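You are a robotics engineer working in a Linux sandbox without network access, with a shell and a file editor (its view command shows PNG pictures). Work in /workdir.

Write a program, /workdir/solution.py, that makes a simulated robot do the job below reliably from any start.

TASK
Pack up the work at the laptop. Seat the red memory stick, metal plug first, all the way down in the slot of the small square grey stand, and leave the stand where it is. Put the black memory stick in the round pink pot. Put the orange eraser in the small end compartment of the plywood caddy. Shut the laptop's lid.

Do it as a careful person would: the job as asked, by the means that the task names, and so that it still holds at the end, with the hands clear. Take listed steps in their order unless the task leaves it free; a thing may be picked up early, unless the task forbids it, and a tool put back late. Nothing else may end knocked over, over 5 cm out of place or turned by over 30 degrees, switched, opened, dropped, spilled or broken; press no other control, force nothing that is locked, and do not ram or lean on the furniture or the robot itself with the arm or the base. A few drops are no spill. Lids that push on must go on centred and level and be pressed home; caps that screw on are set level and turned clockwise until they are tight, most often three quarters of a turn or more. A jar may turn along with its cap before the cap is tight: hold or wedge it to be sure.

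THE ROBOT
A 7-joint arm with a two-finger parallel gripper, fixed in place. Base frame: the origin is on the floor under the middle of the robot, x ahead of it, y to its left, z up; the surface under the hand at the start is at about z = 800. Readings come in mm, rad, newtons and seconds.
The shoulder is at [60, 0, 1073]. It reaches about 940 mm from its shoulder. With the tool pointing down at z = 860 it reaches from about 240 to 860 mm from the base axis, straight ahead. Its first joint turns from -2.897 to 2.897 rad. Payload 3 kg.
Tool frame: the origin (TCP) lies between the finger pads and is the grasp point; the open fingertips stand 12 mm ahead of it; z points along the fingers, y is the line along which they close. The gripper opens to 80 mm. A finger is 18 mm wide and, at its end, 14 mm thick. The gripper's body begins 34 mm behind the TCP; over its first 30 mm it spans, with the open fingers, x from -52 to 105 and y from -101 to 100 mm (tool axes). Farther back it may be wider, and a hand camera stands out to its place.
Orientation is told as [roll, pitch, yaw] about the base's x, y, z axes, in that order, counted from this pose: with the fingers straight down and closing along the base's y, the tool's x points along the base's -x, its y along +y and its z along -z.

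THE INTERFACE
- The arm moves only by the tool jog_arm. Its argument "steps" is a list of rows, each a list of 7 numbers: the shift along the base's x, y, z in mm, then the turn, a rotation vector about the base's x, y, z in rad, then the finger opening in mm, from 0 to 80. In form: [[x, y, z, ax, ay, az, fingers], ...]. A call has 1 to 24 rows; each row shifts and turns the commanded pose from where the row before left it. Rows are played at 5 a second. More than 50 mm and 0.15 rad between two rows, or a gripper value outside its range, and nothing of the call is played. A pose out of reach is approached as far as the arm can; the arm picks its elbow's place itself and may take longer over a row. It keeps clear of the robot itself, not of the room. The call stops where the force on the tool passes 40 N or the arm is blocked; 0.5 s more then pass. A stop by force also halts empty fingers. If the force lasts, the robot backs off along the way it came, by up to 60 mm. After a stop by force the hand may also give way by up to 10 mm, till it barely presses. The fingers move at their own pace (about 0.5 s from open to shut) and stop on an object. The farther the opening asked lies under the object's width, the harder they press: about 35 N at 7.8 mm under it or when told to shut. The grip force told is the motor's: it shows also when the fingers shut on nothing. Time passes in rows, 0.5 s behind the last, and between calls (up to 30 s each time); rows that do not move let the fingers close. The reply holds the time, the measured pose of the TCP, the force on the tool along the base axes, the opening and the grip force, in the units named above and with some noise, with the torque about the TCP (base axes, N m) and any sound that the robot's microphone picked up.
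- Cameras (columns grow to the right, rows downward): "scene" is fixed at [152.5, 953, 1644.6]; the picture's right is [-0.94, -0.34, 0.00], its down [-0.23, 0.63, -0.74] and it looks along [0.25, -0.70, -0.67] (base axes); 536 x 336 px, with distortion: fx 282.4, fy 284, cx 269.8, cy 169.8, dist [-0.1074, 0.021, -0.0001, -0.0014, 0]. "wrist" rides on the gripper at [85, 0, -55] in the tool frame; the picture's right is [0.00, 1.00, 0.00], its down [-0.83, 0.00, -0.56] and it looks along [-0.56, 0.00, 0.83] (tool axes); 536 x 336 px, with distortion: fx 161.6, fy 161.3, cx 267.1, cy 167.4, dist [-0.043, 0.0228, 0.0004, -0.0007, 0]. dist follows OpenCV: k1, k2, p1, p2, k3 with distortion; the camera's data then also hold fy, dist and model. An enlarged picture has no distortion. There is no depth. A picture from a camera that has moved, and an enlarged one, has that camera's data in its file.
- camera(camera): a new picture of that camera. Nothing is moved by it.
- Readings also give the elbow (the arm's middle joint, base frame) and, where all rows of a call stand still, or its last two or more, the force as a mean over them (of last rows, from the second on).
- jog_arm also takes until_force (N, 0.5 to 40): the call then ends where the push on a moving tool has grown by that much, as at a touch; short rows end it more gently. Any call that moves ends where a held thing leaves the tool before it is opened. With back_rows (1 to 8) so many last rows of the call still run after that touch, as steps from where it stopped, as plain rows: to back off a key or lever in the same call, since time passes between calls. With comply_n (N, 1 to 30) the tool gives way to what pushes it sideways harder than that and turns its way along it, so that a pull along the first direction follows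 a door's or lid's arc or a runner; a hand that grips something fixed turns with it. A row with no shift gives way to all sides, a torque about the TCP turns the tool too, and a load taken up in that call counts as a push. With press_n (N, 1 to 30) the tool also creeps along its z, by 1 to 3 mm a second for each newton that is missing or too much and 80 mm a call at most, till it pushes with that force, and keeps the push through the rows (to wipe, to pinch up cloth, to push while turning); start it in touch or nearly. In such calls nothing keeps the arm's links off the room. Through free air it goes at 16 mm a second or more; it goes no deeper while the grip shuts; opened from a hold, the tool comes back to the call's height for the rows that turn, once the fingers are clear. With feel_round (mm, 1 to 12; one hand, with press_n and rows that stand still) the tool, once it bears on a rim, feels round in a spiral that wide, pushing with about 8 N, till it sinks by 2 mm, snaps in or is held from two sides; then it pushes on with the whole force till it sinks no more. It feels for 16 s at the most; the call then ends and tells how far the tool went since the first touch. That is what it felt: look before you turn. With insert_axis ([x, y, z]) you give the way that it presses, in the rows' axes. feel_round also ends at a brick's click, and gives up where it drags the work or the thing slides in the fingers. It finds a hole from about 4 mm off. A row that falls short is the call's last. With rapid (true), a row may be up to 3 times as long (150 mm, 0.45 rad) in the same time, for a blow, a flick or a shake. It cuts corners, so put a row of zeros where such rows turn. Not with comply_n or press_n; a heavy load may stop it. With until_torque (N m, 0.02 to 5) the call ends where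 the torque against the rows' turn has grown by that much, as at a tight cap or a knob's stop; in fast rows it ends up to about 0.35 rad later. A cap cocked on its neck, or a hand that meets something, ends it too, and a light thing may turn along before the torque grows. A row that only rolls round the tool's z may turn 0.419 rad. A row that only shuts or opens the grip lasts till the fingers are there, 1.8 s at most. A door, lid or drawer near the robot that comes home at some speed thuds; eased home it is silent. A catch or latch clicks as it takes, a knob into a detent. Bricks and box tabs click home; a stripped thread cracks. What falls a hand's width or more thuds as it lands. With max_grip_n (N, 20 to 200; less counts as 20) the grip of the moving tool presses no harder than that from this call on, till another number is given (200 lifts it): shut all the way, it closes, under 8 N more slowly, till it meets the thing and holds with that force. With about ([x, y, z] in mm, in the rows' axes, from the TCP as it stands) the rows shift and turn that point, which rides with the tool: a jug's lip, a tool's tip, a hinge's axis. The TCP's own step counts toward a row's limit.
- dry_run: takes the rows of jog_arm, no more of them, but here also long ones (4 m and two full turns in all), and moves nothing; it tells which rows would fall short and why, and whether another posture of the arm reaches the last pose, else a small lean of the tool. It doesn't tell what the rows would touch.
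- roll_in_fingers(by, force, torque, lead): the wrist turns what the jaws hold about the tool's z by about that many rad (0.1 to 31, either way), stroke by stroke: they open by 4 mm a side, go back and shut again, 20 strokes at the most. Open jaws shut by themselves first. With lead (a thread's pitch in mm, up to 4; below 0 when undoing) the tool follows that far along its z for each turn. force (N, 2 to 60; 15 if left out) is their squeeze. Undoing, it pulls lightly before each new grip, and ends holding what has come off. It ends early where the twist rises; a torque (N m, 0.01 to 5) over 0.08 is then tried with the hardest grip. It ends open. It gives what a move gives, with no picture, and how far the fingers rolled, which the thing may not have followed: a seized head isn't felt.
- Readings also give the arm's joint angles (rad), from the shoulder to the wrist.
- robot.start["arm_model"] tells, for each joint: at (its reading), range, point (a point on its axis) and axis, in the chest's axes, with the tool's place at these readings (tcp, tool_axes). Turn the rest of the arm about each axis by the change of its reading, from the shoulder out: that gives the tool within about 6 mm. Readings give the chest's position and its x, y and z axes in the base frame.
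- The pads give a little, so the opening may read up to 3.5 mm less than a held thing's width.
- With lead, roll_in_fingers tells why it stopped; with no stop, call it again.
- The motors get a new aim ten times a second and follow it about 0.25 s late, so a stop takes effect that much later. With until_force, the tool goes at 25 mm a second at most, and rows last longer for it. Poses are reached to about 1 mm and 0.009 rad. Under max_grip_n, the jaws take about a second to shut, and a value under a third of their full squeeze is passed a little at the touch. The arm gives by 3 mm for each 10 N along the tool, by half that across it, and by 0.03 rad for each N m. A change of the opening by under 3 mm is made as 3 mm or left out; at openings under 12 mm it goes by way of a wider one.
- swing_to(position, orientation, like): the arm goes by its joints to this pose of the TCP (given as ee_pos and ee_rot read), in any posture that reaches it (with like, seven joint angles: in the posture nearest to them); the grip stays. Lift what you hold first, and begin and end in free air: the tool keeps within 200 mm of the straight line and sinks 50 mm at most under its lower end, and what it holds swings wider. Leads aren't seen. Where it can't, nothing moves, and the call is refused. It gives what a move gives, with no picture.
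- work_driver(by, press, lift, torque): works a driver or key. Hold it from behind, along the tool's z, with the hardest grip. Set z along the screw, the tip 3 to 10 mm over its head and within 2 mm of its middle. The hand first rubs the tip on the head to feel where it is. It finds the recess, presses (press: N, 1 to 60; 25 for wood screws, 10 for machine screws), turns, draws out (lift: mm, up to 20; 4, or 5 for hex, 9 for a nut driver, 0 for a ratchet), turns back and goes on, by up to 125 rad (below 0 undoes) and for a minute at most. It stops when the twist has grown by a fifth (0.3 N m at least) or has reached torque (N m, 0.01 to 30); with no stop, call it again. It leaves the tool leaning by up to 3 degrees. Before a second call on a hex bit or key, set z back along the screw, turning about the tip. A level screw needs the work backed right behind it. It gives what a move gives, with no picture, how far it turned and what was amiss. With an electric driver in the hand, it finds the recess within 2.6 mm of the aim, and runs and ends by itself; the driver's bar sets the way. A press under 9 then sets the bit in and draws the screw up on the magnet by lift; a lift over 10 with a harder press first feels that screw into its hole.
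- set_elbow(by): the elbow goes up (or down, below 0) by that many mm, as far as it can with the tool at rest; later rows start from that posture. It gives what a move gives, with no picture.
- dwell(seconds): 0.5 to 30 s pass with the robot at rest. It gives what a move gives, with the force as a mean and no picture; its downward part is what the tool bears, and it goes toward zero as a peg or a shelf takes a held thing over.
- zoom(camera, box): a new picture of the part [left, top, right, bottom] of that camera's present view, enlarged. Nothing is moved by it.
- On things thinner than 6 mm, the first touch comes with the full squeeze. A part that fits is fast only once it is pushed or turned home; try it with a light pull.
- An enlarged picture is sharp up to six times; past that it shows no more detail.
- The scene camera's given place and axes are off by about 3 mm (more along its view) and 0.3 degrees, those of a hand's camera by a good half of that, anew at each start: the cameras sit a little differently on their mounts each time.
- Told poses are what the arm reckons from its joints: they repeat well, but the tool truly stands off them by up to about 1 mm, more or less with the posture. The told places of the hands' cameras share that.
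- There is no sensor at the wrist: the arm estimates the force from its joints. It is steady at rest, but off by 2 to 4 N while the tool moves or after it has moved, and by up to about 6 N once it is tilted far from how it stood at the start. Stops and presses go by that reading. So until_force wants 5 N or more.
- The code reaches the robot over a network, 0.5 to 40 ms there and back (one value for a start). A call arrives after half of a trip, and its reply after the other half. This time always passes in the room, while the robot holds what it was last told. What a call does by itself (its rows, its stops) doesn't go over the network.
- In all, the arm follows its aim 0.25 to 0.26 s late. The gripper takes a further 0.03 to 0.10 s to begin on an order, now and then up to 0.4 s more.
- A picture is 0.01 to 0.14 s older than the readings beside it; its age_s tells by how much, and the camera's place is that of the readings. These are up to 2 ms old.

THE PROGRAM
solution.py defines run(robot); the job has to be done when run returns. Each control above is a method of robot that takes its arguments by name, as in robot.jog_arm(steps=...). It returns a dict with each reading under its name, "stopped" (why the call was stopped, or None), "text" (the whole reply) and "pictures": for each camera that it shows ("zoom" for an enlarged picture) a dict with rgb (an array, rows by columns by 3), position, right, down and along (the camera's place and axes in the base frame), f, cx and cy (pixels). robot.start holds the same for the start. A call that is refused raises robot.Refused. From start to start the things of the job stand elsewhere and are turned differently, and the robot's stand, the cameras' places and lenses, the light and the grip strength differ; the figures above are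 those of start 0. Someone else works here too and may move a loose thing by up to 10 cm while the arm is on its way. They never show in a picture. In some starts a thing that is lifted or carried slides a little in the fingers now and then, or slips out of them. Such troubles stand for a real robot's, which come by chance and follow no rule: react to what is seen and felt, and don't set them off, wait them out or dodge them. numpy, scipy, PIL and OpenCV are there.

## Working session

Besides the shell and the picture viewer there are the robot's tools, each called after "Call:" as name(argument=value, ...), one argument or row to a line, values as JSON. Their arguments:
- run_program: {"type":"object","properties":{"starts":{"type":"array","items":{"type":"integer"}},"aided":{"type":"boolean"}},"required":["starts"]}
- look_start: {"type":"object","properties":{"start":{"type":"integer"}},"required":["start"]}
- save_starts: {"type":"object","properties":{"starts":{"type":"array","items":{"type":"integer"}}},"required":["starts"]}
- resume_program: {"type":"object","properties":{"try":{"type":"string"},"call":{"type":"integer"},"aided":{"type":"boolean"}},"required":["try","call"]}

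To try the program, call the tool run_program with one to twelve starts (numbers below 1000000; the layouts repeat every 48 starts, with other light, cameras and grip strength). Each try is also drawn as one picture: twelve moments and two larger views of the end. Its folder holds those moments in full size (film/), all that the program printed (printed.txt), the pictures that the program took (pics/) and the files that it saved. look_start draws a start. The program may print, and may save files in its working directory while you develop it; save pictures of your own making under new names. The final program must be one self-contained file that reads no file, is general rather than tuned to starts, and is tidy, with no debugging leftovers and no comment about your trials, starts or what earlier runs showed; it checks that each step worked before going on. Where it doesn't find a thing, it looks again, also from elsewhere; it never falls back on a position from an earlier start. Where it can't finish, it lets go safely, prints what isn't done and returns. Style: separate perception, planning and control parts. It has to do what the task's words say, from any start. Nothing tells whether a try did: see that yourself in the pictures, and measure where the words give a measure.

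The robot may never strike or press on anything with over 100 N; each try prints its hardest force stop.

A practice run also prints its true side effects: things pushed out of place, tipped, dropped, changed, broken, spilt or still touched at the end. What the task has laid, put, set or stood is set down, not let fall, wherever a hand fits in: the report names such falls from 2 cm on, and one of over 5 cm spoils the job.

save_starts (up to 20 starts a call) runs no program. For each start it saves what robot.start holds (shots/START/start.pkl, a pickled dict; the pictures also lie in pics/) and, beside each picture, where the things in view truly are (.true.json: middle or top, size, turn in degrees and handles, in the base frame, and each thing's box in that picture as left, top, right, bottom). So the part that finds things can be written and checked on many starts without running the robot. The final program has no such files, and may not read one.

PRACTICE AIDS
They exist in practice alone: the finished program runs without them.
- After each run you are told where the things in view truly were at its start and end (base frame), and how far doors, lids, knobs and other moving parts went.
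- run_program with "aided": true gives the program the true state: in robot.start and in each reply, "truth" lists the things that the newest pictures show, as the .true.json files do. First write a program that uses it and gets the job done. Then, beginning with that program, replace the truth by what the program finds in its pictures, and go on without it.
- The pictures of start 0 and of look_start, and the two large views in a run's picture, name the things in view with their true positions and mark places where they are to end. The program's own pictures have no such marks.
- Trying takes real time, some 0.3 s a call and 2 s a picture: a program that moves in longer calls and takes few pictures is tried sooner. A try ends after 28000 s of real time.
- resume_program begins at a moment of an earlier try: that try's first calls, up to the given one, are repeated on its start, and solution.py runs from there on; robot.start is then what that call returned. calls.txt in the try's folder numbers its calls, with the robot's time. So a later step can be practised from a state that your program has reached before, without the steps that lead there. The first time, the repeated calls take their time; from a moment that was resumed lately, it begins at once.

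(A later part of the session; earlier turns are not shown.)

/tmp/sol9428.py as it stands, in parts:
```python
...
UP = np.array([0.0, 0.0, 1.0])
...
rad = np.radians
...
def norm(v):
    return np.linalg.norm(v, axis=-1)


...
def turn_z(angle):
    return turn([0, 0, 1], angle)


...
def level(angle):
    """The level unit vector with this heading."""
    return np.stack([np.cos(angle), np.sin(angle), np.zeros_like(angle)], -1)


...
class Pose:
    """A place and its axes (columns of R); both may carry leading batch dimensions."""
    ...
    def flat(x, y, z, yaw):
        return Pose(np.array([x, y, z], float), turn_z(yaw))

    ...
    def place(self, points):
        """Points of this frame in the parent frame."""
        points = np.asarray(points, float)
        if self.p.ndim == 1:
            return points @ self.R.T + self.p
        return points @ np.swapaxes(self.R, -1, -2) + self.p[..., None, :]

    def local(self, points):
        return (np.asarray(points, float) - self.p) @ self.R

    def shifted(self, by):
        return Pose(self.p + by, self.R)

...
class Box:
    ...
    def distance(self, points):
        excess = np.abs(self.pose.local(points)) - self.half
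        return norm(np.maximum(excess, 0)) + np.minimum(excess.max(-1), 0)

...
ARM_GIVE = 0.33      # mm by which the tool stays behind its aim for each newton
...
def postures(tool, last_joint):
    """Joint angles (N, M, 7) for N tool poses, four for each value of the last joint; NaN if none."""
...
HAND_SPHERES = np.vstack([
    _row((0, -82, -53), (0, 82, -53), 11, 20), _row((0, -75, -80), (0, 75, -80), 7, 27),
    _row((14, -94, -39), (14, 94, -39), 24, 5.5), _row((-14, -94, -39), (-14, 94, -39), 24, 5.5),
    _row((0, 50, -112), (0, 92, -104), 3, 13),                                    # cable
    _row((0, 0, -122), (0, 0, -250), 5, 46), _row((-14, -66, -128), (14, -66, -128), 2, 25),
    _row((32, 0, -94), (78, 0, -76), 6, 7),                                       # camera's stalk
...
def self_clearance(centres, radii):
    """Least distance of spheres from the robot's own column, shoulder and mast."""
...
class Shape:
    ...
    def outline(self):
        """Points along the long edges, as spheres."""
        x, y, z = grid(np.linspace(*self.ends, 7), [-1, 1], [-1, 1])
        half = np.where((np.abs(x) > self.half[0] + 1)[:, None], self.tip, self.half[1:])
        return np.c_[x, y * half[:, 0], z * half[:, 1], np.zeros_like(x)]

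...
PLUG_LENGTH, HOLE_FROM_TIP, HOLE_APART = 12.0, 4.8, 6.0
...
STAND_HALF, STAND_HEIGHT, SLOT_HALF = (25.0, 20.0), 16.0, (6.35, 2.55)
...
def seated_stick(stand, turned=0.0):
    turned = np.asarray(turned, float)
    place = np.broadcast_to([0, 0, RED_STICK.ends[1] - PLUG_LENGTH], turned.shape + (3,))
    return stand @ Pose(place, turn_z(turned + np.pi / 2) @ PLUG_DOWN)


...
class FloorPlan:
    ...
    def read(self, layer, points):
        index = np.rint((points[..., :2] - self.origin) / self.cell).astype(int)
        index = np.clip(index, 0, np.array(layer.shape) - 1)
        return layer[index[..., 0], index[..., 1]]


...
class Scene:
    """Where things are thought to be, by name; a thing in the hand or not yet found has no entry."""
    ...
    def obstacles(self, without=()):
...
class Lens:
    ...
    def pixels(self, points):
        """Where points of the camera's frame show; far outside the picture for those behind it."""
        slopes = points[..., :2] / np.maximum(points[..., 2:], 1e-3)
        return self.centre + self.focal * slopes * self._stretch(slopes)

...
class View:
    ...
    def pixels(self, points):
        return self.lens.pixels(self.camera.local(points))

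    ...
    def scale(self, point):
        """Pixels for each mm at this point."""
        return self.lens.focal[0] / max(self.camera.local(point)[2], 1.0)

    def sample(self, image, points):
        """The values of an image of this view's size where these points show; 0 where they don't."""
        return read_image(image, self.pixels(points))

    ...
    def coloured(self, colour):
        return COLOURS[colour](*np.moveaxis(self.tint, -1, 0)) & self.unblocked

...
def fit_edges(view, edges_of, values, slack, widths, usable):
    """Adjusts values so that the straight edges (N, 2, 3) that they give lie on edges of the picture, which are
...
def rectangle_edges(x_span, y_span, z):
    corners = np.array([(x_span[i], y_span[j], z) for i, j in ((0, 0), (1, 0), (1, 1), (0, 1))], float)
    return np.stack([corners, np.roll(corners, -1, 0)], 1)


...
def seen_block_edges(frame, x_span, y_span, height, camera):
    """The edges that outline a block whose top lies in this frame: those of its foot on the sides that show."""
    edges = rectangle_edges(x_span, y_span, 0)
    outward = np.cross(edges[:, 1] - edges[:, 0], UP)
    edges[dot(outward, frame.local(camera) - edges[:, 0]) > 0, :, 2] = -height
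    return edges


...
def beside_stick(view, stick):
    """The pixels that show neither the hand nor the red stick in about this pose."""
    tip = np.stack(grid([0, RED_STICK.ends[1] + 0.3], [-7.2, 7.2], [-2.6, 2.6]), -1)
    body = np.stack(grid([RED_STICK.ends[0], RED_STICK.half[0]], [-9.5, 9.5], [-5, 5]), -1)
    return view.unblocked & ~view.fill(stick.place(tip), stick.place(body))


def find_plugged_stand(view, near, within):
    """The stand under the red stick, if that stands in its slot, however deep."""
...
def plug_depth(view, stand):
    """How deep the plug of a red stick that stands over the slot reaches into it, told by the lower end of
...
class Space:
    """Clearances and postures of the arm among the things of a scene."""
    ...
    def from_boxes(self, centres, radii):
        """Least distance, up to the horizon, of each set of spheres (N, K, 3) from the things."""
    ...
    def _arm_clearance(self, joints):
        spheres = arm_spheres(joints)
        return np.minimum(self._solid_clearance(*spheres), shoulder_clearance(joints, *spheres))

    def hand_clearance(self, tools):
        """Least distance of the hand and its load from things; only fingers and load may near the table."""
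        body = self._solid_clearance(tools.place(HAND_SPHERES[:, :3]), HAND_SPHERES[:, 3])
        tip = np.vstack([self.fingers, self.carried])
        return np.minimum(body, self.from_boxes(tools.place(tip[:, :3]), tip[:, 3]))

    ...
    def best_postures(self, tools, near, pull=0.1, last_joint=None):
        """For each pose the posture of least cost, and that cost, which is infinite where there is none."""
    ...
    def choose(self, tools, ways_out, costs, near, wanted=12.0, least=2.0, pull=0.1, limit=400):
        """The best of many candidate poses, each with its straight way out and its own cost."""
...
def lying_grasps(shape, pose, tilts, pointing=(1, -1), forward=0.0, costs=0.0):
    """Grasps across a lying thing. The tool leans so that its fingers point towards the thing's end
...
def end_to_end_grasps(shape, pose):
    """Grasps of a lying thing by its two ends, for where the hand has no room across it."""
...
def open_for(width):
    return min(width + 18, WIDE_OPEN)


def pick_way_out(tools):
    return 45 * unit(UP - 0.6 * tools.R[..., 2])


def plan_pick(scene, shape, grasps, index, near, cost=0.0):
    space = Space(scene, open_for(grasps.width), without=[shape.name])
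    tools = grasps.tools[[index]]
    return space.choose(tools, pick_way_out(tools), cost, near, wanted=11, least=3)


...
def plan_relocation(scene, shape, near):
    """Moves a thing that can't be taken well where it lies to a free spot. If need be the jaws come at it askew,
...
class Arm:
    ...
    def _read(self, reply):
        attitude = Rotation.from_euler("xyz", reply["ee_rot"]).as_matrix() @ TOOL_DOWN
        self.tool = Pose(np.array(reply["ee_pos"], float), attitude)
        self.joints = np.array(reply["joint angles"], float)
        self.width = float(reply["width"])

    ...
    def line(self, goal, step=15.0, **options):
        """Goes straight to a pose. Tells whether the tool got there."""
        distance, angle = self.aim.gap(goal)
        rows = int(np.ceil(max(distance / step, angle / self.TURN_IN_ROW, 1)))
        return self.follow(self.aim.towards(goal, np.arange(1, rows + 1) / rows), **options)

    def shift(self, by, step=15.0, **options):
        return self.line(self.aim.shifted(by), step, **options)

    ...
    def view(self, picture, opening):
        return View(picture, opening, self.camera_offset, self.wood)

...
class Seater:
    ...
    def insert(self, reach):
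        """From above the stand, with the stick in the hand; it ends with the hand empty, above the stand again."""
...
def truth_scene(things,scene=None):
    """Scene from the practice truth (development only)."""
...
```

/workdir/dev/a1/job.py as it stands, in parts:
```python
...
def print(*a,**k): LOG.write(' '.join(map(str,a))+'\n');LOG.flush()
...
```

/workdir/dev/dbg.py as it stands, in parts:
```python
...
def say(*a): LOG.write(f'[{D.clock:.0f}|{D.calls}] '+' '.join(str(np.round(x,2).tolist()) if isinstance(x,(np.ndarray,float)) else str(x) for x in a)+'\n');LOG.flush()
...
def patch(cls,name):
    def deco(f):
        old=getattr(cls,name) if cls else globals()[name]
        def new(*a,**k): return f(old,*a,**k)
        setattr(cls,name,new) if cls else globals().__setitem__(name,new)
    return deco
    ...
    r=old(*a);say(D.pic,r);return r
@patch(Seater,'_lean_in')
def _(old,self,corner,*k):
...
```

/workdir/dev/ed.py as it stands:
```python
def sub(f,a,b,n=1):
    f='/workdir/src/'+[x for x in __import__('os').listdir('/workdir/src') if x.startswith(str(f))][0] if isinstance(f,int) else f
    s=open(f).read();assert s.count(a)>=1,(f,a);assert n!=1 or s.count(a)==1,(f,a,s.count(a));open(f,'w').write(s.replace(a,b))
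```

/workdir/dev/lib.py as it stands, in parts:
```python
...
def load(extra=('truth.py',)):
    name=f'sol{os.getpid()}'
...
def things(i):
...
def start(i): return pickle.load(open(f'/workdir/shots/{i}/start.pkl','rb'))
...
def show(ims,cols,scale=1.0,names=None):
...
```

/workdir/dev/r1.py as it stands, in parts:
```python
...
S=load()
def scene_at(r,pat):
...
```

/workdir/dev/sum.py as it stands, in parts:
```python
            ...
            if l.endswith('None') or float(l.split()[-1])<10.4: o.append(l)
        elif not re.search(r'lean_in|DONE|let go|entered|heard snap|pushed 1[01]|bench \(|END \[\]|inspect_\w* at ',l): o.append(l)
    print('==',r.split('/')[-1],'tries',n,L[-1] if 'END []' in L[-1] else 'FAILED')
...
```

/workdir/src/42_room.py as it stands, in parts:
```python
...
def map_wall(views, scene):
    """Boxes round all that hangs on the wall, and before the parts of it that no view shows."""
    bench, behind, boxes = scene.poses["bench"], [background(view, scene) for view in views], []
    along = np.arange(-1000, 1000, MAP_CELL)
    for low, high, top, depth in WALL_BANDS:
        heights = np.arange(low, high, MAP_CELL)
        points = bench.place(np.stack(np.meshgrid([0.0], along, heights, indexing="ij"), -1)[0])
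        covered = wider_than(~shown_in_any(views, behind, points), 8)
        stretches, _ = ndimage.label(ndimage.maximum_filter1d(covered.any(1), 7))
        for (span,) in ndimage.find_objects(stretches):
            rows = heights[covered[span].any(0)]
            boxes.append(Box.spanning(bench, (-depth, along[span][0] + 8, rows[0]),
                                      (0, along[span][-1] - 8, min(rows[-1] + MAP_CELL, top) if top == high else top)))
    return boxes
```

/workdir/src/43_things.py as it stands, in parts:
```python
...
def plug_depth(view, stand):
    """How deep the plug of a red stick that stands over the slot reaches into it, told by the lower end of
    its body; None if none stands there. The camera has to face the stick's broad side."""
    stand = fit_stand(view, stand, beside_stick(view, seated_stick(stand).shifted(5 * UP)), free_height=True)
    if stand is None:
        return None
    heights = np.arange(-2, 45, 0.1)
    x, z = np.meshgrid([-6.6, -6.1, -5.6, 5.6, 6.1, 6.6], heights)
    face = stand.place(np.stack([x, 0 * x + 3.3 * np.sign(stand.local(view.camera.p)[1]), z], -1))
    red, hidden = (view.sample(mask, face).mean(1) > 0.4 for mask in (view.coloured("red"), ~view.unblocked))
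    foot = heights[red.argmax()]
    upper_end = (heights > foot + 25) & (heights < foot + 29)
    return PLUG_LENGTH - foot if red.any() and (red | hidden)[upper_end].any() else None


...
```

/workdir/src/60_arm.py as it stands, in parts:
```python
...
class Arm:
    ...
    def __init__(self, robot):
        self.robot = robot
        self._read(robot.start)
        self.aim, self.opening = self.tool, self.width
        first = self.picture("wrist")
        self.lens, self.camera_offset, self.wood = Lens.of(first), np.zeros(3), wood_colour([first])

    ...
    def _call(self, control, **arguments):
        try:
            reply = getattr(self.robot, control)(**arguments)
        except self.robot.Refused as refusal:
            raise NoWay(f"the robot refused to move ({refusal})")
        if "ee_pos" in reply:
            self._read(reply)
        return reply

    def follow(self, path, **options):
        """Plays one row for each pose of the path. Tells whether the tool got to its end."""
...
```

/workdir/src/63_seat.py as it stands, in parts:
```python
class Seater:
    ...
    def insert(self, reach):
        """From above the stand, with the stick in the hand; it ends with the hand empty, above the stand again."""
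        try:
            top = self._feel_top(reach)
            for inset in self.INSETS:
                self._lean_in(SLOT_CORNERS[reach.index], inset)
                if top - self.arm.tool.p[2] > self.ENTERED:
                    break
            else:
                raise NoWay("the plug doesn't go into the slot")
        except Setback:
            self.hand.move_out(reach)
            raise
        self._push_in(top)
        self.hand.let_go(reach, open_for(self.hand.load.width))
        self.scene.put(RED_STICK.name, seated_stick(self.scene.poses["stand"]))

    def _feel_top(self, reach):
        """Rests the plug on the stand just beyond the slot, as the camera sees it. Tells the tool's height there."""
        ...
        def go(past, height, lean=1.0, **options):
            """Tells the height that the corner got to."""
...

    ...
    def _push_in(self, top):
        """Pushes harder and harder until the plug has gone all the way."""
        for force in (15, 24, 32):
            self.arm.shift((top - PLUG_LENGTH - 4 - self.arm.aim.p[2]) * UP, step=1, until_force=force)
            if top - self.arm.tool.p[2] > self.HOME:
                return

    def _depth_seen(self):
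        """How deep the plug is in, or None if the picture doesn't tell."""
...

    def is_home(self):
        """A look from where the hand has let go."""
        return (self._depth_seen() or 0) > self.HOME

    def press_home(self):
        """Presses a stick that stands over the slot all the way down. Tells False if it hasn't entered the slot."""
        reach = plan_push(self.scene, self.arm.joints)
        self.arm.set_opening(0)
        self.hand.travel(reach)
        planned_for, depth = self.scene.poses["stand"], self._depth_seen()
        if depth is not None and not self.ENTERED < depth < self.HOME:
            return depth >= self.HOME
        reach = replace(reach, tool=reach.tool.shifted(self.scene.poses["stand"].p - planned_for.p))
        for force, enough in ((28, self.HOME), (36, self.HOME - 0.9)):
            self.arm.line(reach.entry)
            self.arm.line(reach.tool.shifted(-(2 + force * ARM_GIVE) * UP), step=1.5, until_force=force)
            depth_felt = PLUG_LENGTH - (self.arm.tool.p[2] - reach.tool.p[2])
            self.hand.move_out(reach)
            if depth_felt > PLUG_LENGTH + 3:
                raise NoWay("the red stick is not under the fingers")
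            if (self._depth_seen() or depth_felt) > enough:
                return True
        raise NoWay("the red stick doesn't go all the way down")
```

```bash
cd /workdir && export OMP_NUM_THREADS=1 OPENBLAS_NUM_THREADS=1 && python3 - <<'EOF'
import sys; sys.path.insert(0,'dev')
from ed import sub
sub(43,'''def fit_stand(view, guess, usable, free_height=False):
    """The stand's pose, refined on those of its edges that lie in usable pixels, or None."""
    (x, y), (slot_x, slot_y) = STAND_HALF, SLOT_HALF
    edges = np.vstack([seen_block_edges(guess, (-x, x), (-y, y), STAND_HEIGHT, view.camera.p),
                       rectangle_edges((-slot_x, slot_x), (-slot_y, slot_y), 0)])
    values, share = fit_edges(view, lambda values: Pose.flat(*values).place(edges), np.r_[guess.p, guess.yaw],
                              np.array([10, 10, 5 if free_height else 0.01, 0.3]),
                              np.maximum(view.scale(guess.p) * np.array([2.5, 1.2, 0.5]), 2), usable)
    return Pose.flat(*values) if share > 0.65 else None
''','''def match_stand(view, guess, usable, free_height=False):
    """The stand's pose, refined on those of its edges that lie in usable pixels, and the share of them found."""
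    (x, y), (slot_x, slot_y) = STAND_HALF, SLOT_HALF
    edges = np.vstack([seen_block_edges(guess, (-x, x), (-y, y), STAND_HEIGHT, view.camera.p),
                       rectangle_edges((-slot_x, slot_x), (-slot_y, slot_y), 0)])
    values, share = fit_edges(view, lambda values: Pose.flat(*values).place(edges), np.r_[guess.p, guess.yaw],
                              np.array([10, 10, 5 if free_height else 0.01, 0.3]),
                              np.maximum(view.scale(guess.p) * np.array([2.5, 1.2, 0.5]), 2), usable)
    return Pose.flat(*values), share


def fit_stand(view, guess, usable, free_height=False):
    """As match_stand, but only the pose, and None if too few edges are found."""
    pose, share = match_stand(view, guess, usable, free_height)
    return pose if share > STAND_EDGES_DUE else None
''')
sub(43,'''# ----- the stand -----

def seen_block''','''# ----- the stand -----

STAND_EDGES_DUE = 0.65


def seen_block''')
sub(43,'''        for proud in (0, 5, 10):
''','''        matches = []
        for proud in (0, 4, 8, 12):
''')
sub(43,'''            stand = fit_stand(view, guess, beside_stick(view, stick)) if misfit < 1.5 else None
            if stand:
                return stand
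    return None
''','''            if misfit < 1.5:
                matches.append(match_stand(view, guess, beside_stick(view, stick)))
        stand, share = max(matches, key=lambda match: match[1], default=(None, 0))
        if share > STAND_EDGES_DUE:
            return stand
    return None
''')
sub(43,'''    its body; None if none stands there. The camera has to face the stick's broad side."""''','''    its body; None if the picture doesn't tell. The camera has to face the stick's broad side."""''')
sub(43,'''    return PLUG_LENGTH - foot if red.any() and (red | hidden)[upper_end].any() else None
''','''    return PLUG_LENGTH - foot if foot > -1 and (red | hidden)[upper_end].any() else None
''')
EOF
cat > dev/r6.py <<'EOF'
from r1 import *
old=S.match_stand;L=[]
def m(*a,**k):
    r=old(*a,**k);L.append(r);return r
S.match_stand=m
for f in sorted(glob.glob('/workdir/runs/02[5-9]_*/v*depth_seen*.pkl')+glob.glob('/workdir/runs/03*/v*depth_seen*.pkl')):
    V=sample(S,f);near=V.d['poses']['stand'][0];T=V.sc.poses['stand'];L.clear()
    st=S.find_plugged_stand(V,near,30);o=[f'{np.linalg.norm(p.p-T.p):.1f}/{s:.2f}' for p,s in L]
    d=st and S.plug_depth(V,st);true=842-V.d['truth']['red memory stick']['centre'][2]-1
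    print(V.name[:8],o,d and round(d,1),true,'!!!' if d is None or abs(d-true)>1 else '')
EOF
cd dev && python3 r6.py
```

```text
11/v028_ ['0.4/1.00', '0.4/1.00', '5.6/0.60', '7.9/0.55'] 11.3 11.0 
12/v026_ ['1.4/1.00', '1.4/1.00', '3.1/0.80', '8.7/0.53'] 10.7 11.0 
13/v026_ ['0.9/1.00', '0.9/1.00', '7.4/0.55', '12.3/0.44'] 11.3 11.0 
15/v029_ ['1.8/0.93', '1.9/0.93', '9.1/0.55', '10.4/0.53'] 10.9 11.0 
20/v026_ ['1.3/1.00', '1.3/1.00', '7.1/0.55', '10.0/0.50'] 11.3 11.0 
22/v026_ ['0.7/0.80', '5.7/0.68', '6.4/0.55', '9.0/0.57'] 11.0 11.0 
23/v028_ ['0.6/0.90', '0.6/0.90', '5.9/0.55', '8.2/0.47'] 10.9 11.0 
25/v026_ ['1.0/1.00', '1.0/1.00', '8.7/0.72', '8.7/0.72'] 11.1 11.0 
26/v026_ ['1.0/1.00', '1.0/1.00', '5.5/0.55', '8.5/0.50'] 11.2 11.0 
3/v029_d ['0.5/1.00', '0.5/1.00', '6.0/0.57', '10.9/0.49'] 10.9 11.0 
7/v047_d ['0.8/0.85', '6.3/0.50', '11.1/0.47', '15.8/0.34'] 11.3 11.0 
9/v026_d ['0.6/1.00', '0.6/1.00', '6.6/0.55', '9.6/0.50'] 11.5 11.0 
27/v026_ ['1.2/0.82', '7.5/0.75', '7.5/0.75', '12.4/0.53'] 11.0 11.0 
28/v026_ ['1.7/0.95', '1.7/0.95', '6.0/0.75', '9.6/0.55'] 8.6 9.0 
28/v027_ ['1.6/0.95', '1.6/0.95', '1.7/0.97', '9.2/0.55'] 8.6 9.0 
28/v030_ ['2.2/1.00', '5.7/0.80', '5.7/0.80', '11.2/0.50'] 10.9 11.0 
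28/v033_ ['2.2/1.00', '5.9/0.78', '5.9/0.78', '11.4/0.50'] 10.9 11.0 
28/v036_ ['2.4/1.00', '6.0/0.78', '6.0/0.80', '11.6/0.50'] 10.9 11.0 
28/v039_ ['1.7/1.00', '1.8/1.00', '5.7/0.72', '10.8/0.50'] 10.9 11.0 
29/v026_ ['0.6/1.00', '0.6/1.00', '5.7/0.60', '9.4/0.53'] 11.1 11.0 
30/v026_ ['0.3/1.00', '7.7/0.62', '13.2/0.66', '19.0/0.47'] 11.2 11.0 
31/v028_ ['0.3/1.00', '0.3/1.00', '6.2/0.55', '9.1/0.50'] 11.4 11.0 
32/v026_ ['0.8/1.00', '0.8/1.00', '8.9/0.53', '12.6/0.59'] 11.4 11.0 
33/v026_ ['1.7/0.90', '1.7/0.90', '9.7/0.47', '14.2/0.53'] 11.2 11.0 
34/v062_ ['1.0/1.00', '1.0/1.00', '1.0/1.00', '6.4/0.55'] 6.3 6.0 
34/v063_ ['1.1/1.00', '1.1/1.00', '1.1/1.00', '6.2/0.55'] 6.2 6.0 
34/v066_ ['0.4/1.00', '0.4/1.00', '6.3/0.55', '9.1/0.50'] 11.4 11.0 
34/v069_ ['0.7/1.00', '0.7/1.00', '6.4/0.55', '9.2/0.50'] 11.7 11.0 
34/v072_ ['0.3/1.00', '0.3/1.00', '6.4/0.55', '9.2/0.50'] 11.2 11.0 
35/v041_ ['0.6/1.00', '0.6/1.00', '7.6/0.55', '10.7/0.50'] 11.9 11.0 
36/v026_ ['0.8/1.00', '0.8/1.00', '7.2/0.55', '10.1/0.50'] 11.5 11.0 
37/v026_ ['0.4/1.00', '0.4/1.00', '6.1/0.55', '9.1/0.50'] 11.2 11.0 
38/v028_ ['0.8/1.00', '0.8/1.00', '4.8/0.55', '7.0/0.55'] 11.2 11.0 
28/v026_ ['1.8/0.97', '5.7/0.75', '5.7/0.75', '11.1/0.50'] 11.1 11.0 
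34/v033_ ['2.2/0.90', '0.8/0.97', '0.8/0.97', '5.6/0.55'] 6.2 6.0 
34/v034_ ['1.0/1.00', '0.9/1.00', '1.0/1.00', '5.3/0.55'] 6.2 6.0 
34/v035_ ['0.9/1.00', '0.9/1.00', '6.0/0.55', '8.8/0.50'] 11.4 11.0 
39/v029_ ['1.2/1.00', '1.2/1.00', '4.7/0.55', '7.6/0.50'] 11.3 11.0 
48/v026_ ['1.0/1.00', '1.0/1.00', '5.9/0.55', '8.8/0.50'] 11.2 11.0 
49/v026_ ['0.7/0.70', '5.3/0.50', '10.3/0.42', '14.9/0.44'] 11.3 11.0 
50/v026_ ['1.3/1.00', '1.3/1.00', '6.8/0.55', '9.8/0.50'] 11.3 11.0 
52/v026_ ['1.0/1.00', '1.0/1.00', '6.1/0.55', '9.0/0.53'] 11.1 11.0 
53/v027_ ['0.9/1.00', '0.9/1.00', '7.7/0.80', '7.7/0.80'] 11.5 11.0 
54/v028_ ['0.6/1.00', '0.6/1.00', '5.7/0.55', '8.7/0.50'] 11.1 11.0 
56/v030_ ['1.2/1.00', '1.2/1.00', '5.8/0.55', '8.8/0.50'] 11.6 11.0 
58/v060_ ['1.0/1.00', '1.0/1.00', '8.8/0.60', '12.4/0.47'] 11.2 11.0 
59/v028_ ['1.4/0.97', '1.4/0.97', '6.6/0.60', '8.9/0.55'] 11.4 11.0 
57/v030_ ['0.8/1.00', '0.8/1.00', '6.7/0.55', '10.6/0.53'] 11.2 11.0 
58/v028_ ['1.3/1.00', '1.3/1.00', '8.8/0.62', '10.0/0.55'] 11.5 11.0 
60/v026_ ['0.9/1.00', '0.9/1.00', '8.5/0.55', '12.3/0.47'] 11.1 11.0 
61/v028_ ['0.5/1.00', '0.5/1.00', '6.2/0.57', '10.2/0.57'] 11.4 11.0 
62/v028_ ['1.8/1.00', '1.8/1.00', '6.1/0.68', '10.3/0.55'] 10.9 11.0 
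63/v026_ ['1.4/1.00', '1.4/1.00', '9.0/0.55', '9.0/0.55'] 11.4 11.0 
65/v026_ ['1.4/1.00', '1.4/1.00', '5.0/0.55', '8.0/0.50'] 11.3 11.0 
66/v028_ ['0.9/1.00', '0.9/1.00', '5.9/0.60', '8.1/0.55'] 11.4 11.0 
69/v028_ ['0.2/1.00', '0.2/1.00', '6.4/0.55', '9.3/0.50'] 11.5 11.0 
72/v026_ ['1.2/1.00', '1.2/1.00', '7.9/0.55', '10.9/0.50'] 11.0 11.0 
79/v026_ ['0.2/1.00', '0.2/1.00', '6.2/0.55', '10.3/0.53'] 11.3 11.0 
86/v030_ ['1.3/1.00', '1.3/1.00', '3.6/0.70', '6.3/0.70'] 11.3 11.0 
0/v026_d ['1.0/1.00', '1.0/1.00', '6.1/0.55', '9.1/0.50'] 11.4 11.0 
11/v028_ ['0.7/1.00', '0.7/1.00', '6.0/0.60', '8.4/0.55'] 11.2 11.0 
38/v028_ ['1.1/1.00', '1.1/1.00', '1.1/1.00', '6.6/0.55'] 11.3 11.0 
61/v028_ ['0.0/1.00', '0.0/1.00', '7.2/0.57', '9.5/0.53'] None 11.0 !!!
64/v026_ ['7.6/0.85', '1.3/0.90', '2.2/0.90', '2.2/0.90'] 7.4 6.0 !!!
74/v028_ ['1.1/0.97', '1.1/0.97', '6.2/0.55', '9.2/0.50'] 11.3 11.0 
75/v026_ ['0.6/1.00', '6.3/0.82', '7.7/0.78', '12.0/0.45'] 11.1 11.0 
78/v026_ ['0.8/0.75', '0.4/0.75', '13.1/0.38', '19.1/0.44'] 11.2 11.0 
81/v026_ ['0.5/0.90', '0.7/0.93', '10.0/0.40', '14.3/0.53'] 11.4 11.0 
83/v033_ ['0.2/1.00', '0.2/1.00', '6.2/0.55', '9.1/0.50'] 11.2 11.0 
85/v026_ ['0.8/1.00', '0.8/0.97', '7.4/0.55', '10.2/0.50'] 11.2 11.0 
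87/v026_ ['0.3/1.00', '0.3/1.00', '6.5/0.55', '9.5/0.50'] 11.5 11.0 
```

```bash
cd /workdir/dev && export OMP_NUM_THREADS=1 OPENBLAS_NUM_THREADS=1 && cat > r7.py <<'EOF'
from r1 import *
sc,last=scene_at('/workdir/runs/038_start87','v047*')
print({n:p.p for n,p in sc.poses.items()})
near=np.array([0.87,0.26,-0.15,2.1,0,1.86,-0.34]);sh=S.BLACK_STICK;pose=sc.poses[sh.name]
for name,g in (('v',S.lying_grasps(sh,pose,[0],[1],14.5)),('e',S.end_to_end_grasps(sh,pose)),('l',S.lying_grasps(sh,pose,[12,25,42]))):
    sp=S.Space(sc,S.open_for(g.width),without=[sh.name]);t=g.tools
    print(name,'hand',sp.hand_clearance(t),'\n boxes',sp.from_boxes(t.place(S.HAND_SPHERES[:,:3]),S.HAND_SPHERES[:,3]),'\n self',S.self_clearance(t.place(S.HAND_SPHERES[:,:3]),S.HAND_SPHERES[:,3]),'\n post',sp.best_postures(t,near,0)[1])
    for k in range(len(g.costs)):
        try: r=S.plan_pick(sc,sh,g,k,near);print(k,r.cost,r.joints)
        except S.NoWay as e: print(k,e,end='; ')
EOF
python3 r7.py
```

```text
{'bench': array([705.59, 704.87, 800.  ]), 'laptop': array([814.43,  55.74, 812.  ]), 'caddy': array([774.06, 491.91, 800.  ]), 'pot': array([212.71, 291.57, 800.  ]), 'stand': array([407.86,  70.31, 816.  ]), 'eraser': array([573.75, 205.25, 806.  ]), 'red stick': array([407.86,  70.31, 831.5 ]), 'black stick': array([219.23, 239.2 , 804.  ])}
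v hand [-7.87 -7.87] 
 boxes [1.52 1.52] 
 self [130.18 132.07] 
 post [inf inf]
0 the hand has no room; 1 the hand has no room; e hand [  7.36   7.36  18.29  -0.12  -0.12  18.29  19.63  -4.89  -7.61  28.65  -9.22  -9.22 -16.14  17.98] 
 boxes [  7.36   7.36  18.29  -0.12  -0.12  18.29  29.61  -4.89  -7.61  29.61  41.61  -7.92 -16.14  41.61] 
 self [131.67 138.13  99.54 155.3  142.46  99.54  68.39 166.3  157.5   68.39  54.56 178.55 178.54  54.56] 
 post [ inf  inf  inf 0.73 0.16  inf 0.61 0.11 0.02 0.53 2.6  0.02 0.02 2.59]
0 the arm can't reach it; 1 the arm can't reach it; 2 the arm can't reach it; 3 the hand has no room; 4 the hand has no room; 5 the arm can't reach it; 6 the arm can't reach it; 7 the hand has no room; 8 the hand has no room; 9 the arm can't reach it; 10 the hand has no room; 11 the hand has no room; 12 the hand has no room; 13 the arm can't reach it; l hand [ -9.08  -9.08 -10.7  -10.7   -9.55  -9.55 -11.12 -11.12 -13.15  -7.69 -13.15  -6.52] 
 boxes [ 1.95  1.95  1.95  1.95 -0.73 -0.73 -0.39 -0.39  0.01  0.01  1.63  1.63] 
 self [ 99.56  99.56 149.88 149.88  81.63  81.63 153.76 153.76  72.35  77.2  165.95 165.95] 
 post [ inf  inf 0.16 0.11  inf  inf 0.03 0.05  inf  inf 0.03 0.02]
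0 the hand has no room; 1 the hand has no room; 2 the hand has no room; 3 the hand has no room; 4 the hand has no room; 5 the hand has no room; 6 the hand has no room; 7 the hand has no room; 8 the hand has no room; 9 the hand has no room; 10 the hand has no room; 11 the hand has no room; 
```

```bash
cd /workdir/dev && export OMP_NUM_THREADS=1 OPENBLAS_NUM_THREADS=1 && cat >> r7.py <<'EOF'
print()
g=S.end_to_end_grasps(sh,pose);sp=S.Space(sc,S.open_for(g.width),without=[sh.name])
for k in (0,1,2,5,6,9,10,13):
    t=g.tools[[k]]
    for s in (0,0.5,1):
        tt=t.shifted(s*S.pick_way_out(t));J,c=sp.best_postures(tt,near,0)
        O=S.postures(tt,sp.LAST_JOINT_VALUES)[0];O=O[~np.isnan(O[:,0])]
        print(k,s,J[0],c,len(O),len(O) and sp._arm_clearance(O).max())
f='/workdir/runs/038_start61/v028_depth_seen_.pkl'
V=sample(S,f);near=V.d['poses']['stand'][0];T=V.sc.poses['stand']
st=S.find_plugged_stand(V,near,30);print(st.p,np.degrees(st.yaw))
s2=S.fit_stand(V,st,S.beside_stick(V,S.seated_stick(st).shifted(5*S.UP)),free_height=True);print(s2.p,np.degrees(s2.yaw))
import cv2
im=V.rgb.copy()
for s,c in((st,(0,255,0)),(s2,(0,255,255))):
    e=np.vstack([S.seen_block_edges(s,(-25,25),(-20,20),16,V.camera.p),S.rectangle_edges((-6.35,6.35),(-2.55,2.55),0)])
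    for a,b in V.pixels(s.place(e)): cv2.line(im,tuple(a.round().astype(int).tolist()),tuple(b.round().astype(int).tolist()),c,1)
show([im,(V.coloured('red')[...,None]*np.uint8([255,0,0]))],2,1.3)
EOF
python3 r7.py | tail -27
```

```text
0 the hand has no room; 1 the hand has no room; 2 the hand has no room; 3 the hand has no room; 4 the hand has no room; 5 the hand has no room; 6 the hand has no room; 7 the hand has no room; 8 the hand has no room; 9 the hand has no room; 10 the hand has no room; 11 the hand has no room; 
0 0 [nan nan nan nan nan nan nan] [inf] 171 55.0
0 0.5 [nan nan nan nan nan nan nan] [inf] 118 55.0
0 1 [nan nan nan nan nan nan nan] [inf] 90 55.0
1 0 [nan nan nan nan nan nan nan] [inf] 174 55.0
1 0.5 [nan nan nan nan nan nan nan] [inf] 122 55.0
1 1 [nan nan nan nan nan nan nan] [inf] 90 55.0
2 0 [ 0.07  0.27  0.86  2.64  2.84 -0.19 -3.63] [inf] 165 55.0
2 0.5 [-0.2   0.24  1.14  2.65  2.84 -0.25 -3.63] [inf] 142 55.0
2 1 [-0.5   0.24  1.44  2.65  2.84 -0.32 -3.63] [inf] 110 55.0
5 0 [nan nan nan nan nan nan nan] [inf] 165 55.0
5 0.5 [nan nan nan nan nan nan nan] [inf] 146 55.0
5 1 [nan nan nan nan nan nan nan] [inf] 112 55.0
6 0 [ 0.46 -0.03  0.59  2.94  2.02  0.3  -2.61] [0.61] 179 36.2500787443237
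6 0.5 [ 1.74 -0.18 -0.69  2.98  1.87  0.15 -2.51] [2.22] 167 45.227323683830804
6 1 [-0.93  0.43  1.73  2.77  2.68 -0.18 -3.63] [inf] 152 13.25817342635034
9 0 [ 1.52 -0.02 -0.47  2.93  2.03  0.27  0.5 ] [0.53] 193 43.977182166314975
9 0.5 [ 1.69 -0.18 -0.65  2.98  1.87  0.16  0.64] [2.14] 181 50.20229254351861
9 1 [nan nan nan nan nan nan nan] [inf] 164 13.256308305238676
10 0 [-0.85  0.41  1.52  2.92  2.21  0.25 -3.28] [2.6] 148 54.61608648929746
10 0.5 [-1.    0.63  1.57  2.87  2.42  0.02 -3.63] [inf] 132 12.318950836068623
10 1 [-1.14  0.7   1.7   2.88  2.43 -0.08 -3.63] [inf] 120 -4.458086306567239
13 0 [-0.85  0.4   1.52  2.92  2.2   0.26 -0.13] [2.59] 178 52.15430809684145
13 0.5 [nan nan nan nan nan nan nan] [inf] 166 14.463655439987733
13 1 [nan nan nan nan nan nan nan] [inf] 154 -4.438364454036261
[398.02 117.01 816.  ] -149.39341282340934
[399.06 115.24 815.28] -149.38570696026864
```

View /workdir/view/a.png

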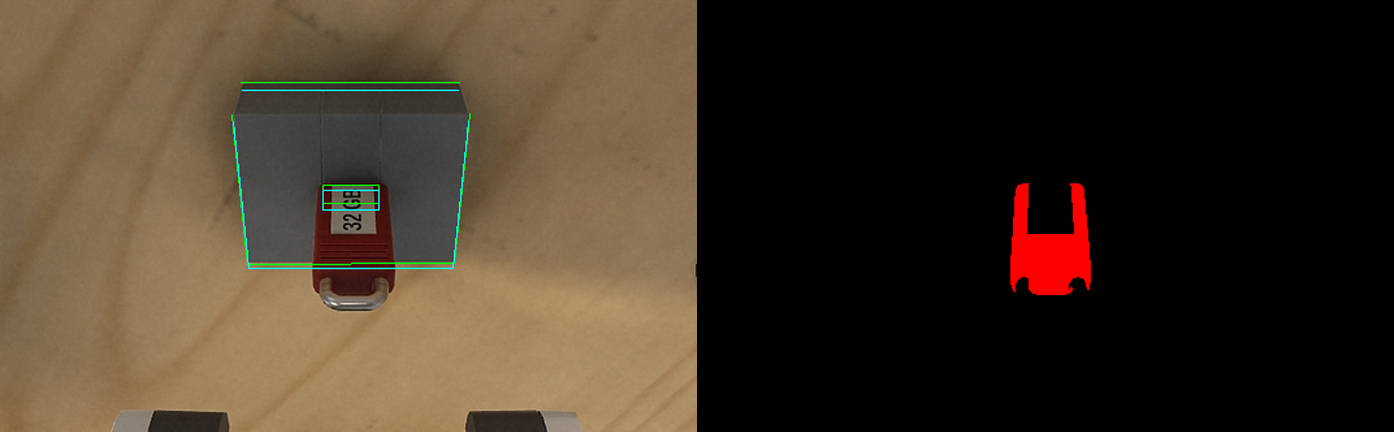

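```bash
cd /workdir && export OMP_NUM_THREADS=1 OPENBLAS_NUM_THREADS=1 && python3 - <<'EOF'
import sys; sys.path.insert(0,'dev')
from ed import sub
sub(43,'''    stand = fit_stand(view, stand, beside_stick(view, seated_stick(stand).shifted(5 * UP)), free_height=True)
    if stand is None:
        return None
    heights =''','''    heights =''')
EOF
cd dev && python3 r6.py | awk '{print $(NF-2), $(NF-1), $NF}' | sed 's/.*\] //' | sort | uniq -c | sort -k2 -n | tr '\n' ';'
cat > t17.py <<'EOF'
from lib import *; S=load(); import numpy as np,time
np.set_printoptions(suppress=True,precision=0)
def cases(i):
    rng=np.random.default_rng(i)
    for sh,dest,plan in ((S.RED_STICK,'stand',S.plan_red_upright),(S.BLACK_STICK,'pot',S.plan_black_into_pot),(S.ERASER,'caddy',S.plan_eraser_into_caddy)):
        n=0
        while n<7:
            sc=S.truth_scene(things(i))
            if sh is not S.RED_STICK: sc.poses['red stick']=S.seated_stick(sc.poses['stand'])
            if sh is S.ERASER: sc.poses.pop('black stick')
            a=sc.poses[sh.name].p;b=sc.poses[dest].p if dest!='caddy' else sc.poses[dest].place([115,0,0])
            p=a+rng.random()*(b-a)+rng.normal(0,35,3)
            pose=S.Pose.flat(p[0],p[1],800+sh.half[2],rng.uniform(0,6.28));pts=pose.place(sh.outline()[:,:3])
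            bx=sc.obstacles([sh.name])
            if min(x.distance(pts).min() for x in bx)<1 or np.linalg.norm((p-sc.poses['pot'].p)[:2])<25 or sc.poses['bench'].local(p)[0]<-715: continue
            if -150<sc.poses['caddy'].local(p)[0]<150 and abs(sc.poses['caddy'].local(p)[1])<69: continue
            sc.poses[sh.name]=pose;n+=1
            yield sc,sh,plan
if __name__=='__main__':
  tot=bad=0
  for i in map(int,sys.argv[1:]):
    q=np.array(start(i)['joint angles'])
    for k,(sc,sh,plan) in enumerate(cases(i)):
        tot+=1
        try: S.plan_relocation(sc,sh,q);continue
        except S.NoWay: pass
        try: plan(sc,q);continue
        except S.NoWay: pass
        bad+=1;pose=sc.poses[sh.name];pts=pose.place(sh.outline()[:,:3])
        d={n:min(x.distance(pts).min() for x in S.Scene({n:sc.poses[n]}).obstacles()) for n in sc.poses if n!=sh.name}
        print(i,k,sh.name,'r %.0f'%np.linalg.norm((pose.p-S.SHOULDER)[:2]),{n:round(v) for n,v in d.items() if v<60},flush=True)
  print('bad',bad,'of',tot)
EOF
(timeout 560 python3 t17.py $(seq 0 2 38) > /tmp/a.txt & timeout 560 python3 t17.py $(seq 1 2 39) > /tmp/b.txt; wait); echo; cat /tmp/a.txt /tmp/b.txt
```

```text
      2 6.5 6.0;      2 6.6 6.0;      1 7.6 6.0 !!!;      2 8.8 9.0;      1 10.9 11.0;      4 11.1 11.0;      3 11.2 11.0;      8 11.3 11.0;     15 11.4 11.0;     11 11.5 11.0;     14 11.6 11.0;      4 11.7 11.0;      3 11.8 11.0;      1 12.1 11.0 !!!;
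0 14 eraser r 695 {'caddy': 10}
0 19 eraser r 771 {'caddy': 2}
30 14 eraser r 876 {'caddy': 41, 'bench': 58}
30 15 eraser r 850 {'caddy': 23}
30 18 eraser r 910 {'caddy': 8, 'bench': 12}
3 19 eraser r 742 {'caddy': 9}
31 15 eraser r 803 {'caddy': 2}
```

```bash
cd /workdir && grep -n "free_height" src/*.py && python3 - <<'EOF'
import sys; sys.path.insert(0,'dev')
from ed import sub
sub(60,'''        self.robot = robot
        self._read(robot.start)
''','''        self.robot, self.sounds = robot, ""
        self._read(robot.start)
''')
sub(60,'''            self._read(reply)
        return reply
''','''            self._read(reply)
        self.sounds += str(reply.get("heard") or "")
        return reply
''')
sub(63,'''        try:
            top = self._feel_top(reach)
''','''        self.arm.sounds = ""
        try:
            top = self._feel_top(reach)
''')
sub(63,'''        for force in (15, 24, 32):
            self.arm.shift((top - PLUG_LENGTH - 4 - self.arm.aim.p[2]) * UP, step=1, until_force=force)
            if top - self.arm.tool.p[2] > self.HOME:
                return
''','''        for force in (15, 24, 32):
            lowest = top - PLUG_LENGTH - force * ARM_GIVE
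            self.arm.shift((lowest - self.arm.aim.p[2]) * UP, step=1, until_force=force)
            if top - self.arm.tool.p[2] > self.HOME:
                return
''')
sub(63,'''    def is_home(self):
        """A look from where the hand has let go."""
        return (self._depth_seen() or 0) > self.HOME
''','''    def is_home(self, depth_felt=0.0):
        """Two of three signs have to agree: the plug's snap, its depth as seen, and its depth as felt by a press."""
        signs = ["snap" in self.arm.sounds, (self._depth_seen() or 0) > self.HOME, depth_felt > self.HOME - 1]
        return sum(signs) >= 2
''')
sub(63,'''        if depth is not None and not self.ENTERED < depth < self.HOME:
            return depth >= self.HOME
''','''        if depth is not None and depth < self.ENTERED:
            return False
''')
sub(63,'''        for force, enough in ((28, self.HOME), (36, self.HOME - 0.9)):
''','''        for force in (28, 36):
''')
sub(63,'''            if (self._depth_seen() or depth_felt) > enough:
''','''            if self.is_home(depth_felt):
''')
s=open('dev/dbg.py').read()
s=s.replace('''@patch(Seater,'_lean_in')''','''@patch(Seater,'is_home')
def _(old,self,*a):
    r=old(self,*a);say('is_home' if r and not a else 'PRESSED' if a else 'NOT HOME',*a,self.arm.sounds,r);return r
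@patch(Seater,'_lean_in')''')
open('dev/dbg.py','w').write(s)
s=open('dev/sum.py').read().replace("lean_in|DONE","lean_in|is_home|DONE");open('dev/sum.py','w').write(s)
EOF
sed -n 58,110p src/63_seat.py; cat /tmp/a.txt /tmp/b.txt
```

```text
src/43_things.py:210:def match_stand(view, guess, usable, free_height=False):
src/43_things.py:216:                              np.array([10, 10, 5 if free_height else 0.01, 0.3]),
src/43_things.py:221:def fit_stand(view, guess, usable, free_height=False):
src/43_things.py:223:    pose, share = match_stand(view, guess, usable, free_height)
src/43_things.py:292:    stand = fit_stand(view, stand, beside_stick(view, stick), free_height=True)
        go(-inset, 3, step=4)
        height = go(-inset, -2, step=1, until_force=6)
        go(0.7, height - 0.1, step=1)
        height = go(1.1, min(height - 0.3, -2), step=0.7, until_force=7)
        go(0.7, height, lean=0, step=1)
        self.arm.shift(-6 * UP, step=1, until_force=6)
        self.hand.check_hold()

    def _push_in(self, top):
        """Pushes harder and harder until the plug has gone all the way."""
        for force in (15, 24, 32):
            lowest = top - PLUG_LENGTH - force * ARM_GIVE
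            self.arm.shift((lowest - self.arm.aim.p[2]) * UP, step=1, until_force=force)
            if top - self.arm.tool.p[2] > self.HOME:
                return

    def _depth_seen(self):
        """How deep the plug is in, or None if the picture doesn't tell."""
        near = self.scene.poses["stand"].p
        view = self.arm.close_up(near + 10 * UP, 46)
        stand = find_plugged_stand(view, near, 30)
        if stand is None:
            return None
        self.scene.put("stand", stand)
        self.scene.put(RED_STICK.name, seated_stick(stand))
        return plug_depth(view, stand)

    def is_home(self, depth_felt=0.0):
        """Two of three signs have to agree: the plug's snap, its depth as seen, and its depth as felt by a press."""
        signs = ["snap" in self.arm.sounds, (self._depth_seen() or 0) > self.HOME, depth_felt > self.HOME - 1]
        return sum(signs) >= 2

    def press_home(self):
        """Presses a stick that stands over the slot all the way down. Tells False if it hasn't entered the slot."""
        reach = plan_push(self.scene, self.arm.joints)
        self.arm.set_opening(0)
        self.hand.travel(reach)
        planned_for, depth = self.scene.poses["stand"], self._depth_seen()
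        if depth is not None and depth < self.ENTERED:
            return False
        reach = replace(reach, tool=reach.tool.shifted(self.scene.poses["stand"].p - planned_for.p))
        for force in (28, 36):
            self.arm.line(reach.entry)
            self.arm.line(reach.tool.shifted(-(2 + force * ARM_GIVE) * UP), step=1.5, until_force=force)
            depth_felt = PLUG_LENGTH - (self.arm.tool.p[2] - reach.tool.p[2])
            self.hand.move_out(reach)
            if depth_felt > PLUG_LENGTH + 3:
                raise NoWay("the red stick is not under the fingers")
            if self.is_home(depth_felt):
                return True
        raise NoWay("the red stick doesn't go all the way down")
0 14 eraser r 695 {'caddy': 10}
0 19 eraser r 771 {'caddy': 2}
30 14 eraser r 876 {'caddy': 41, 'bench': 58}
30 15 eraser r 850 {'caddy': 23}
30 18 eraser r 910 {'caddy': 8, 'bench': 12}
3 19 eraser r 742 {'caddy': 9}
31 15 eraser r 803 {'caddy': 2}
```

```bash
cd /workdir/dev && export OMP_NUM_THREADS=1 OPENBLAS_NUM_THREADS=1 && cat > t18.py <<'EOF'
from lib import *; S=load(); import numpy as np,time
def scene(i,sh):
    sc=S.truth_scene(things(i))
    if sh is not S.RED_STICK: sc.poses['red stick']=S.seated_stick(sc.poses['stand'])
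    if sh is S.ERASER: sc.poses.pop('black stick')
    return sc
def sample_cases(i):
    rng=np.random.default_rng(100+i)
    for sh,dest,kind,N in ((S.RED_STICK,'stand','drop',25),(S.BLACK_STICK,'pot','drop',25),(S.ERASER,'caddy','drop',25),(S.ERASER,'caddy','moved',25)):
        sc=scene(i,sh);a=sc.poses[sh.name];b=sc.poses[dest].p if dest!='caddy' else sc.poses[dest].place([115,0,0]);bx=sc.obstacles([sh.name]);n=0
        while n<N:
            p=a.p+rng.random()*(b-a.p)+rng.normal(0,35,3) if kind=='drop' else a.p+rng.uniform(50,100)*S.level(np.array(rng.uniform(0,6.28)))
            pose=S.Pose.flat(p[0],p[1],800+sh.half[2],rng.uniform(0,6.28) if kind=='drop' else a.yaw);pts=pose.place(sh.outline()[:,:3])
            d=min(x.distance(pts).min() for x in bx)
            if d<1 or np.linalg.norm((p-sc.poses['pot'].p)[:2])<25 or sc.poses['bench'].local(p)[0]<-715: continue
            if -150<sc.poses['caddy'].local(p)[0]<150 and abs(sc.poses['caddy'].local(p)[1])<69: continue
            n+=1;sc.poses[sh.name]=pose
            yield sc,sh,kind,d
def can_pick(sc,sh,q):
    lying,to_middle=sc.poses[sh.name],(sh.holdable[1]-sh.holdable[0])/2-1
    for skew in S.turn_z(S.rad([0,-12,12,-24,24])):
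        pose=S.Pose(lying.place(sh.middle)-skew@lying.R@sh.middle,skew@lying.R)
        for g in (S.lying_grasps(sh,pose,[0],[1],to_middle),S.end_to_end_grasps(sh,pose),S.lying_grasps(sh,pose,[12,25,42])):
            try: S.Space(sc,S.open_for(g.width),without=[sh.name]).choose(g.tools,S.pick_way_out(g.tools),0,q,wanted=11,least=3);return True
            except S.NoWay: pass
    return False
if __name__=='__main__':
    bad=[];tot=0
    for i in map(int,sys.argv[2:]):
        q=np.array(start(i)['joint angles'])
        for sc,sh,kind,d in sample_cases(i):
            tot+=1
            if not can_pick(sc,sh,q): p=sc.poses[sh.name];bad.append((i,sh.name,kind,p.p,p.R,d))
    pickle.dump(bad,open(sys.argv[1],'wb'));print(len(bad),tot)
    import collections;print(collections.Counter((b[1],b[2]) for b in bad))
EOF
(timeout 560 python3 t18.py /tmp/hard0.pkl $(seq 0 2 38) & timeout 560 python3 t18.py /tmp/hard1.pkl $(seq 1 2 39); wait)
```

```text
31 2000
Counter({('eraser', 'drop'): 18, ('eraser', 'moved'): 13})
24 2000
Counter({('eraser', 'drop'): 20, ('black stick', 'drop'): 2, ('eraser', 'moved'): 2})
```

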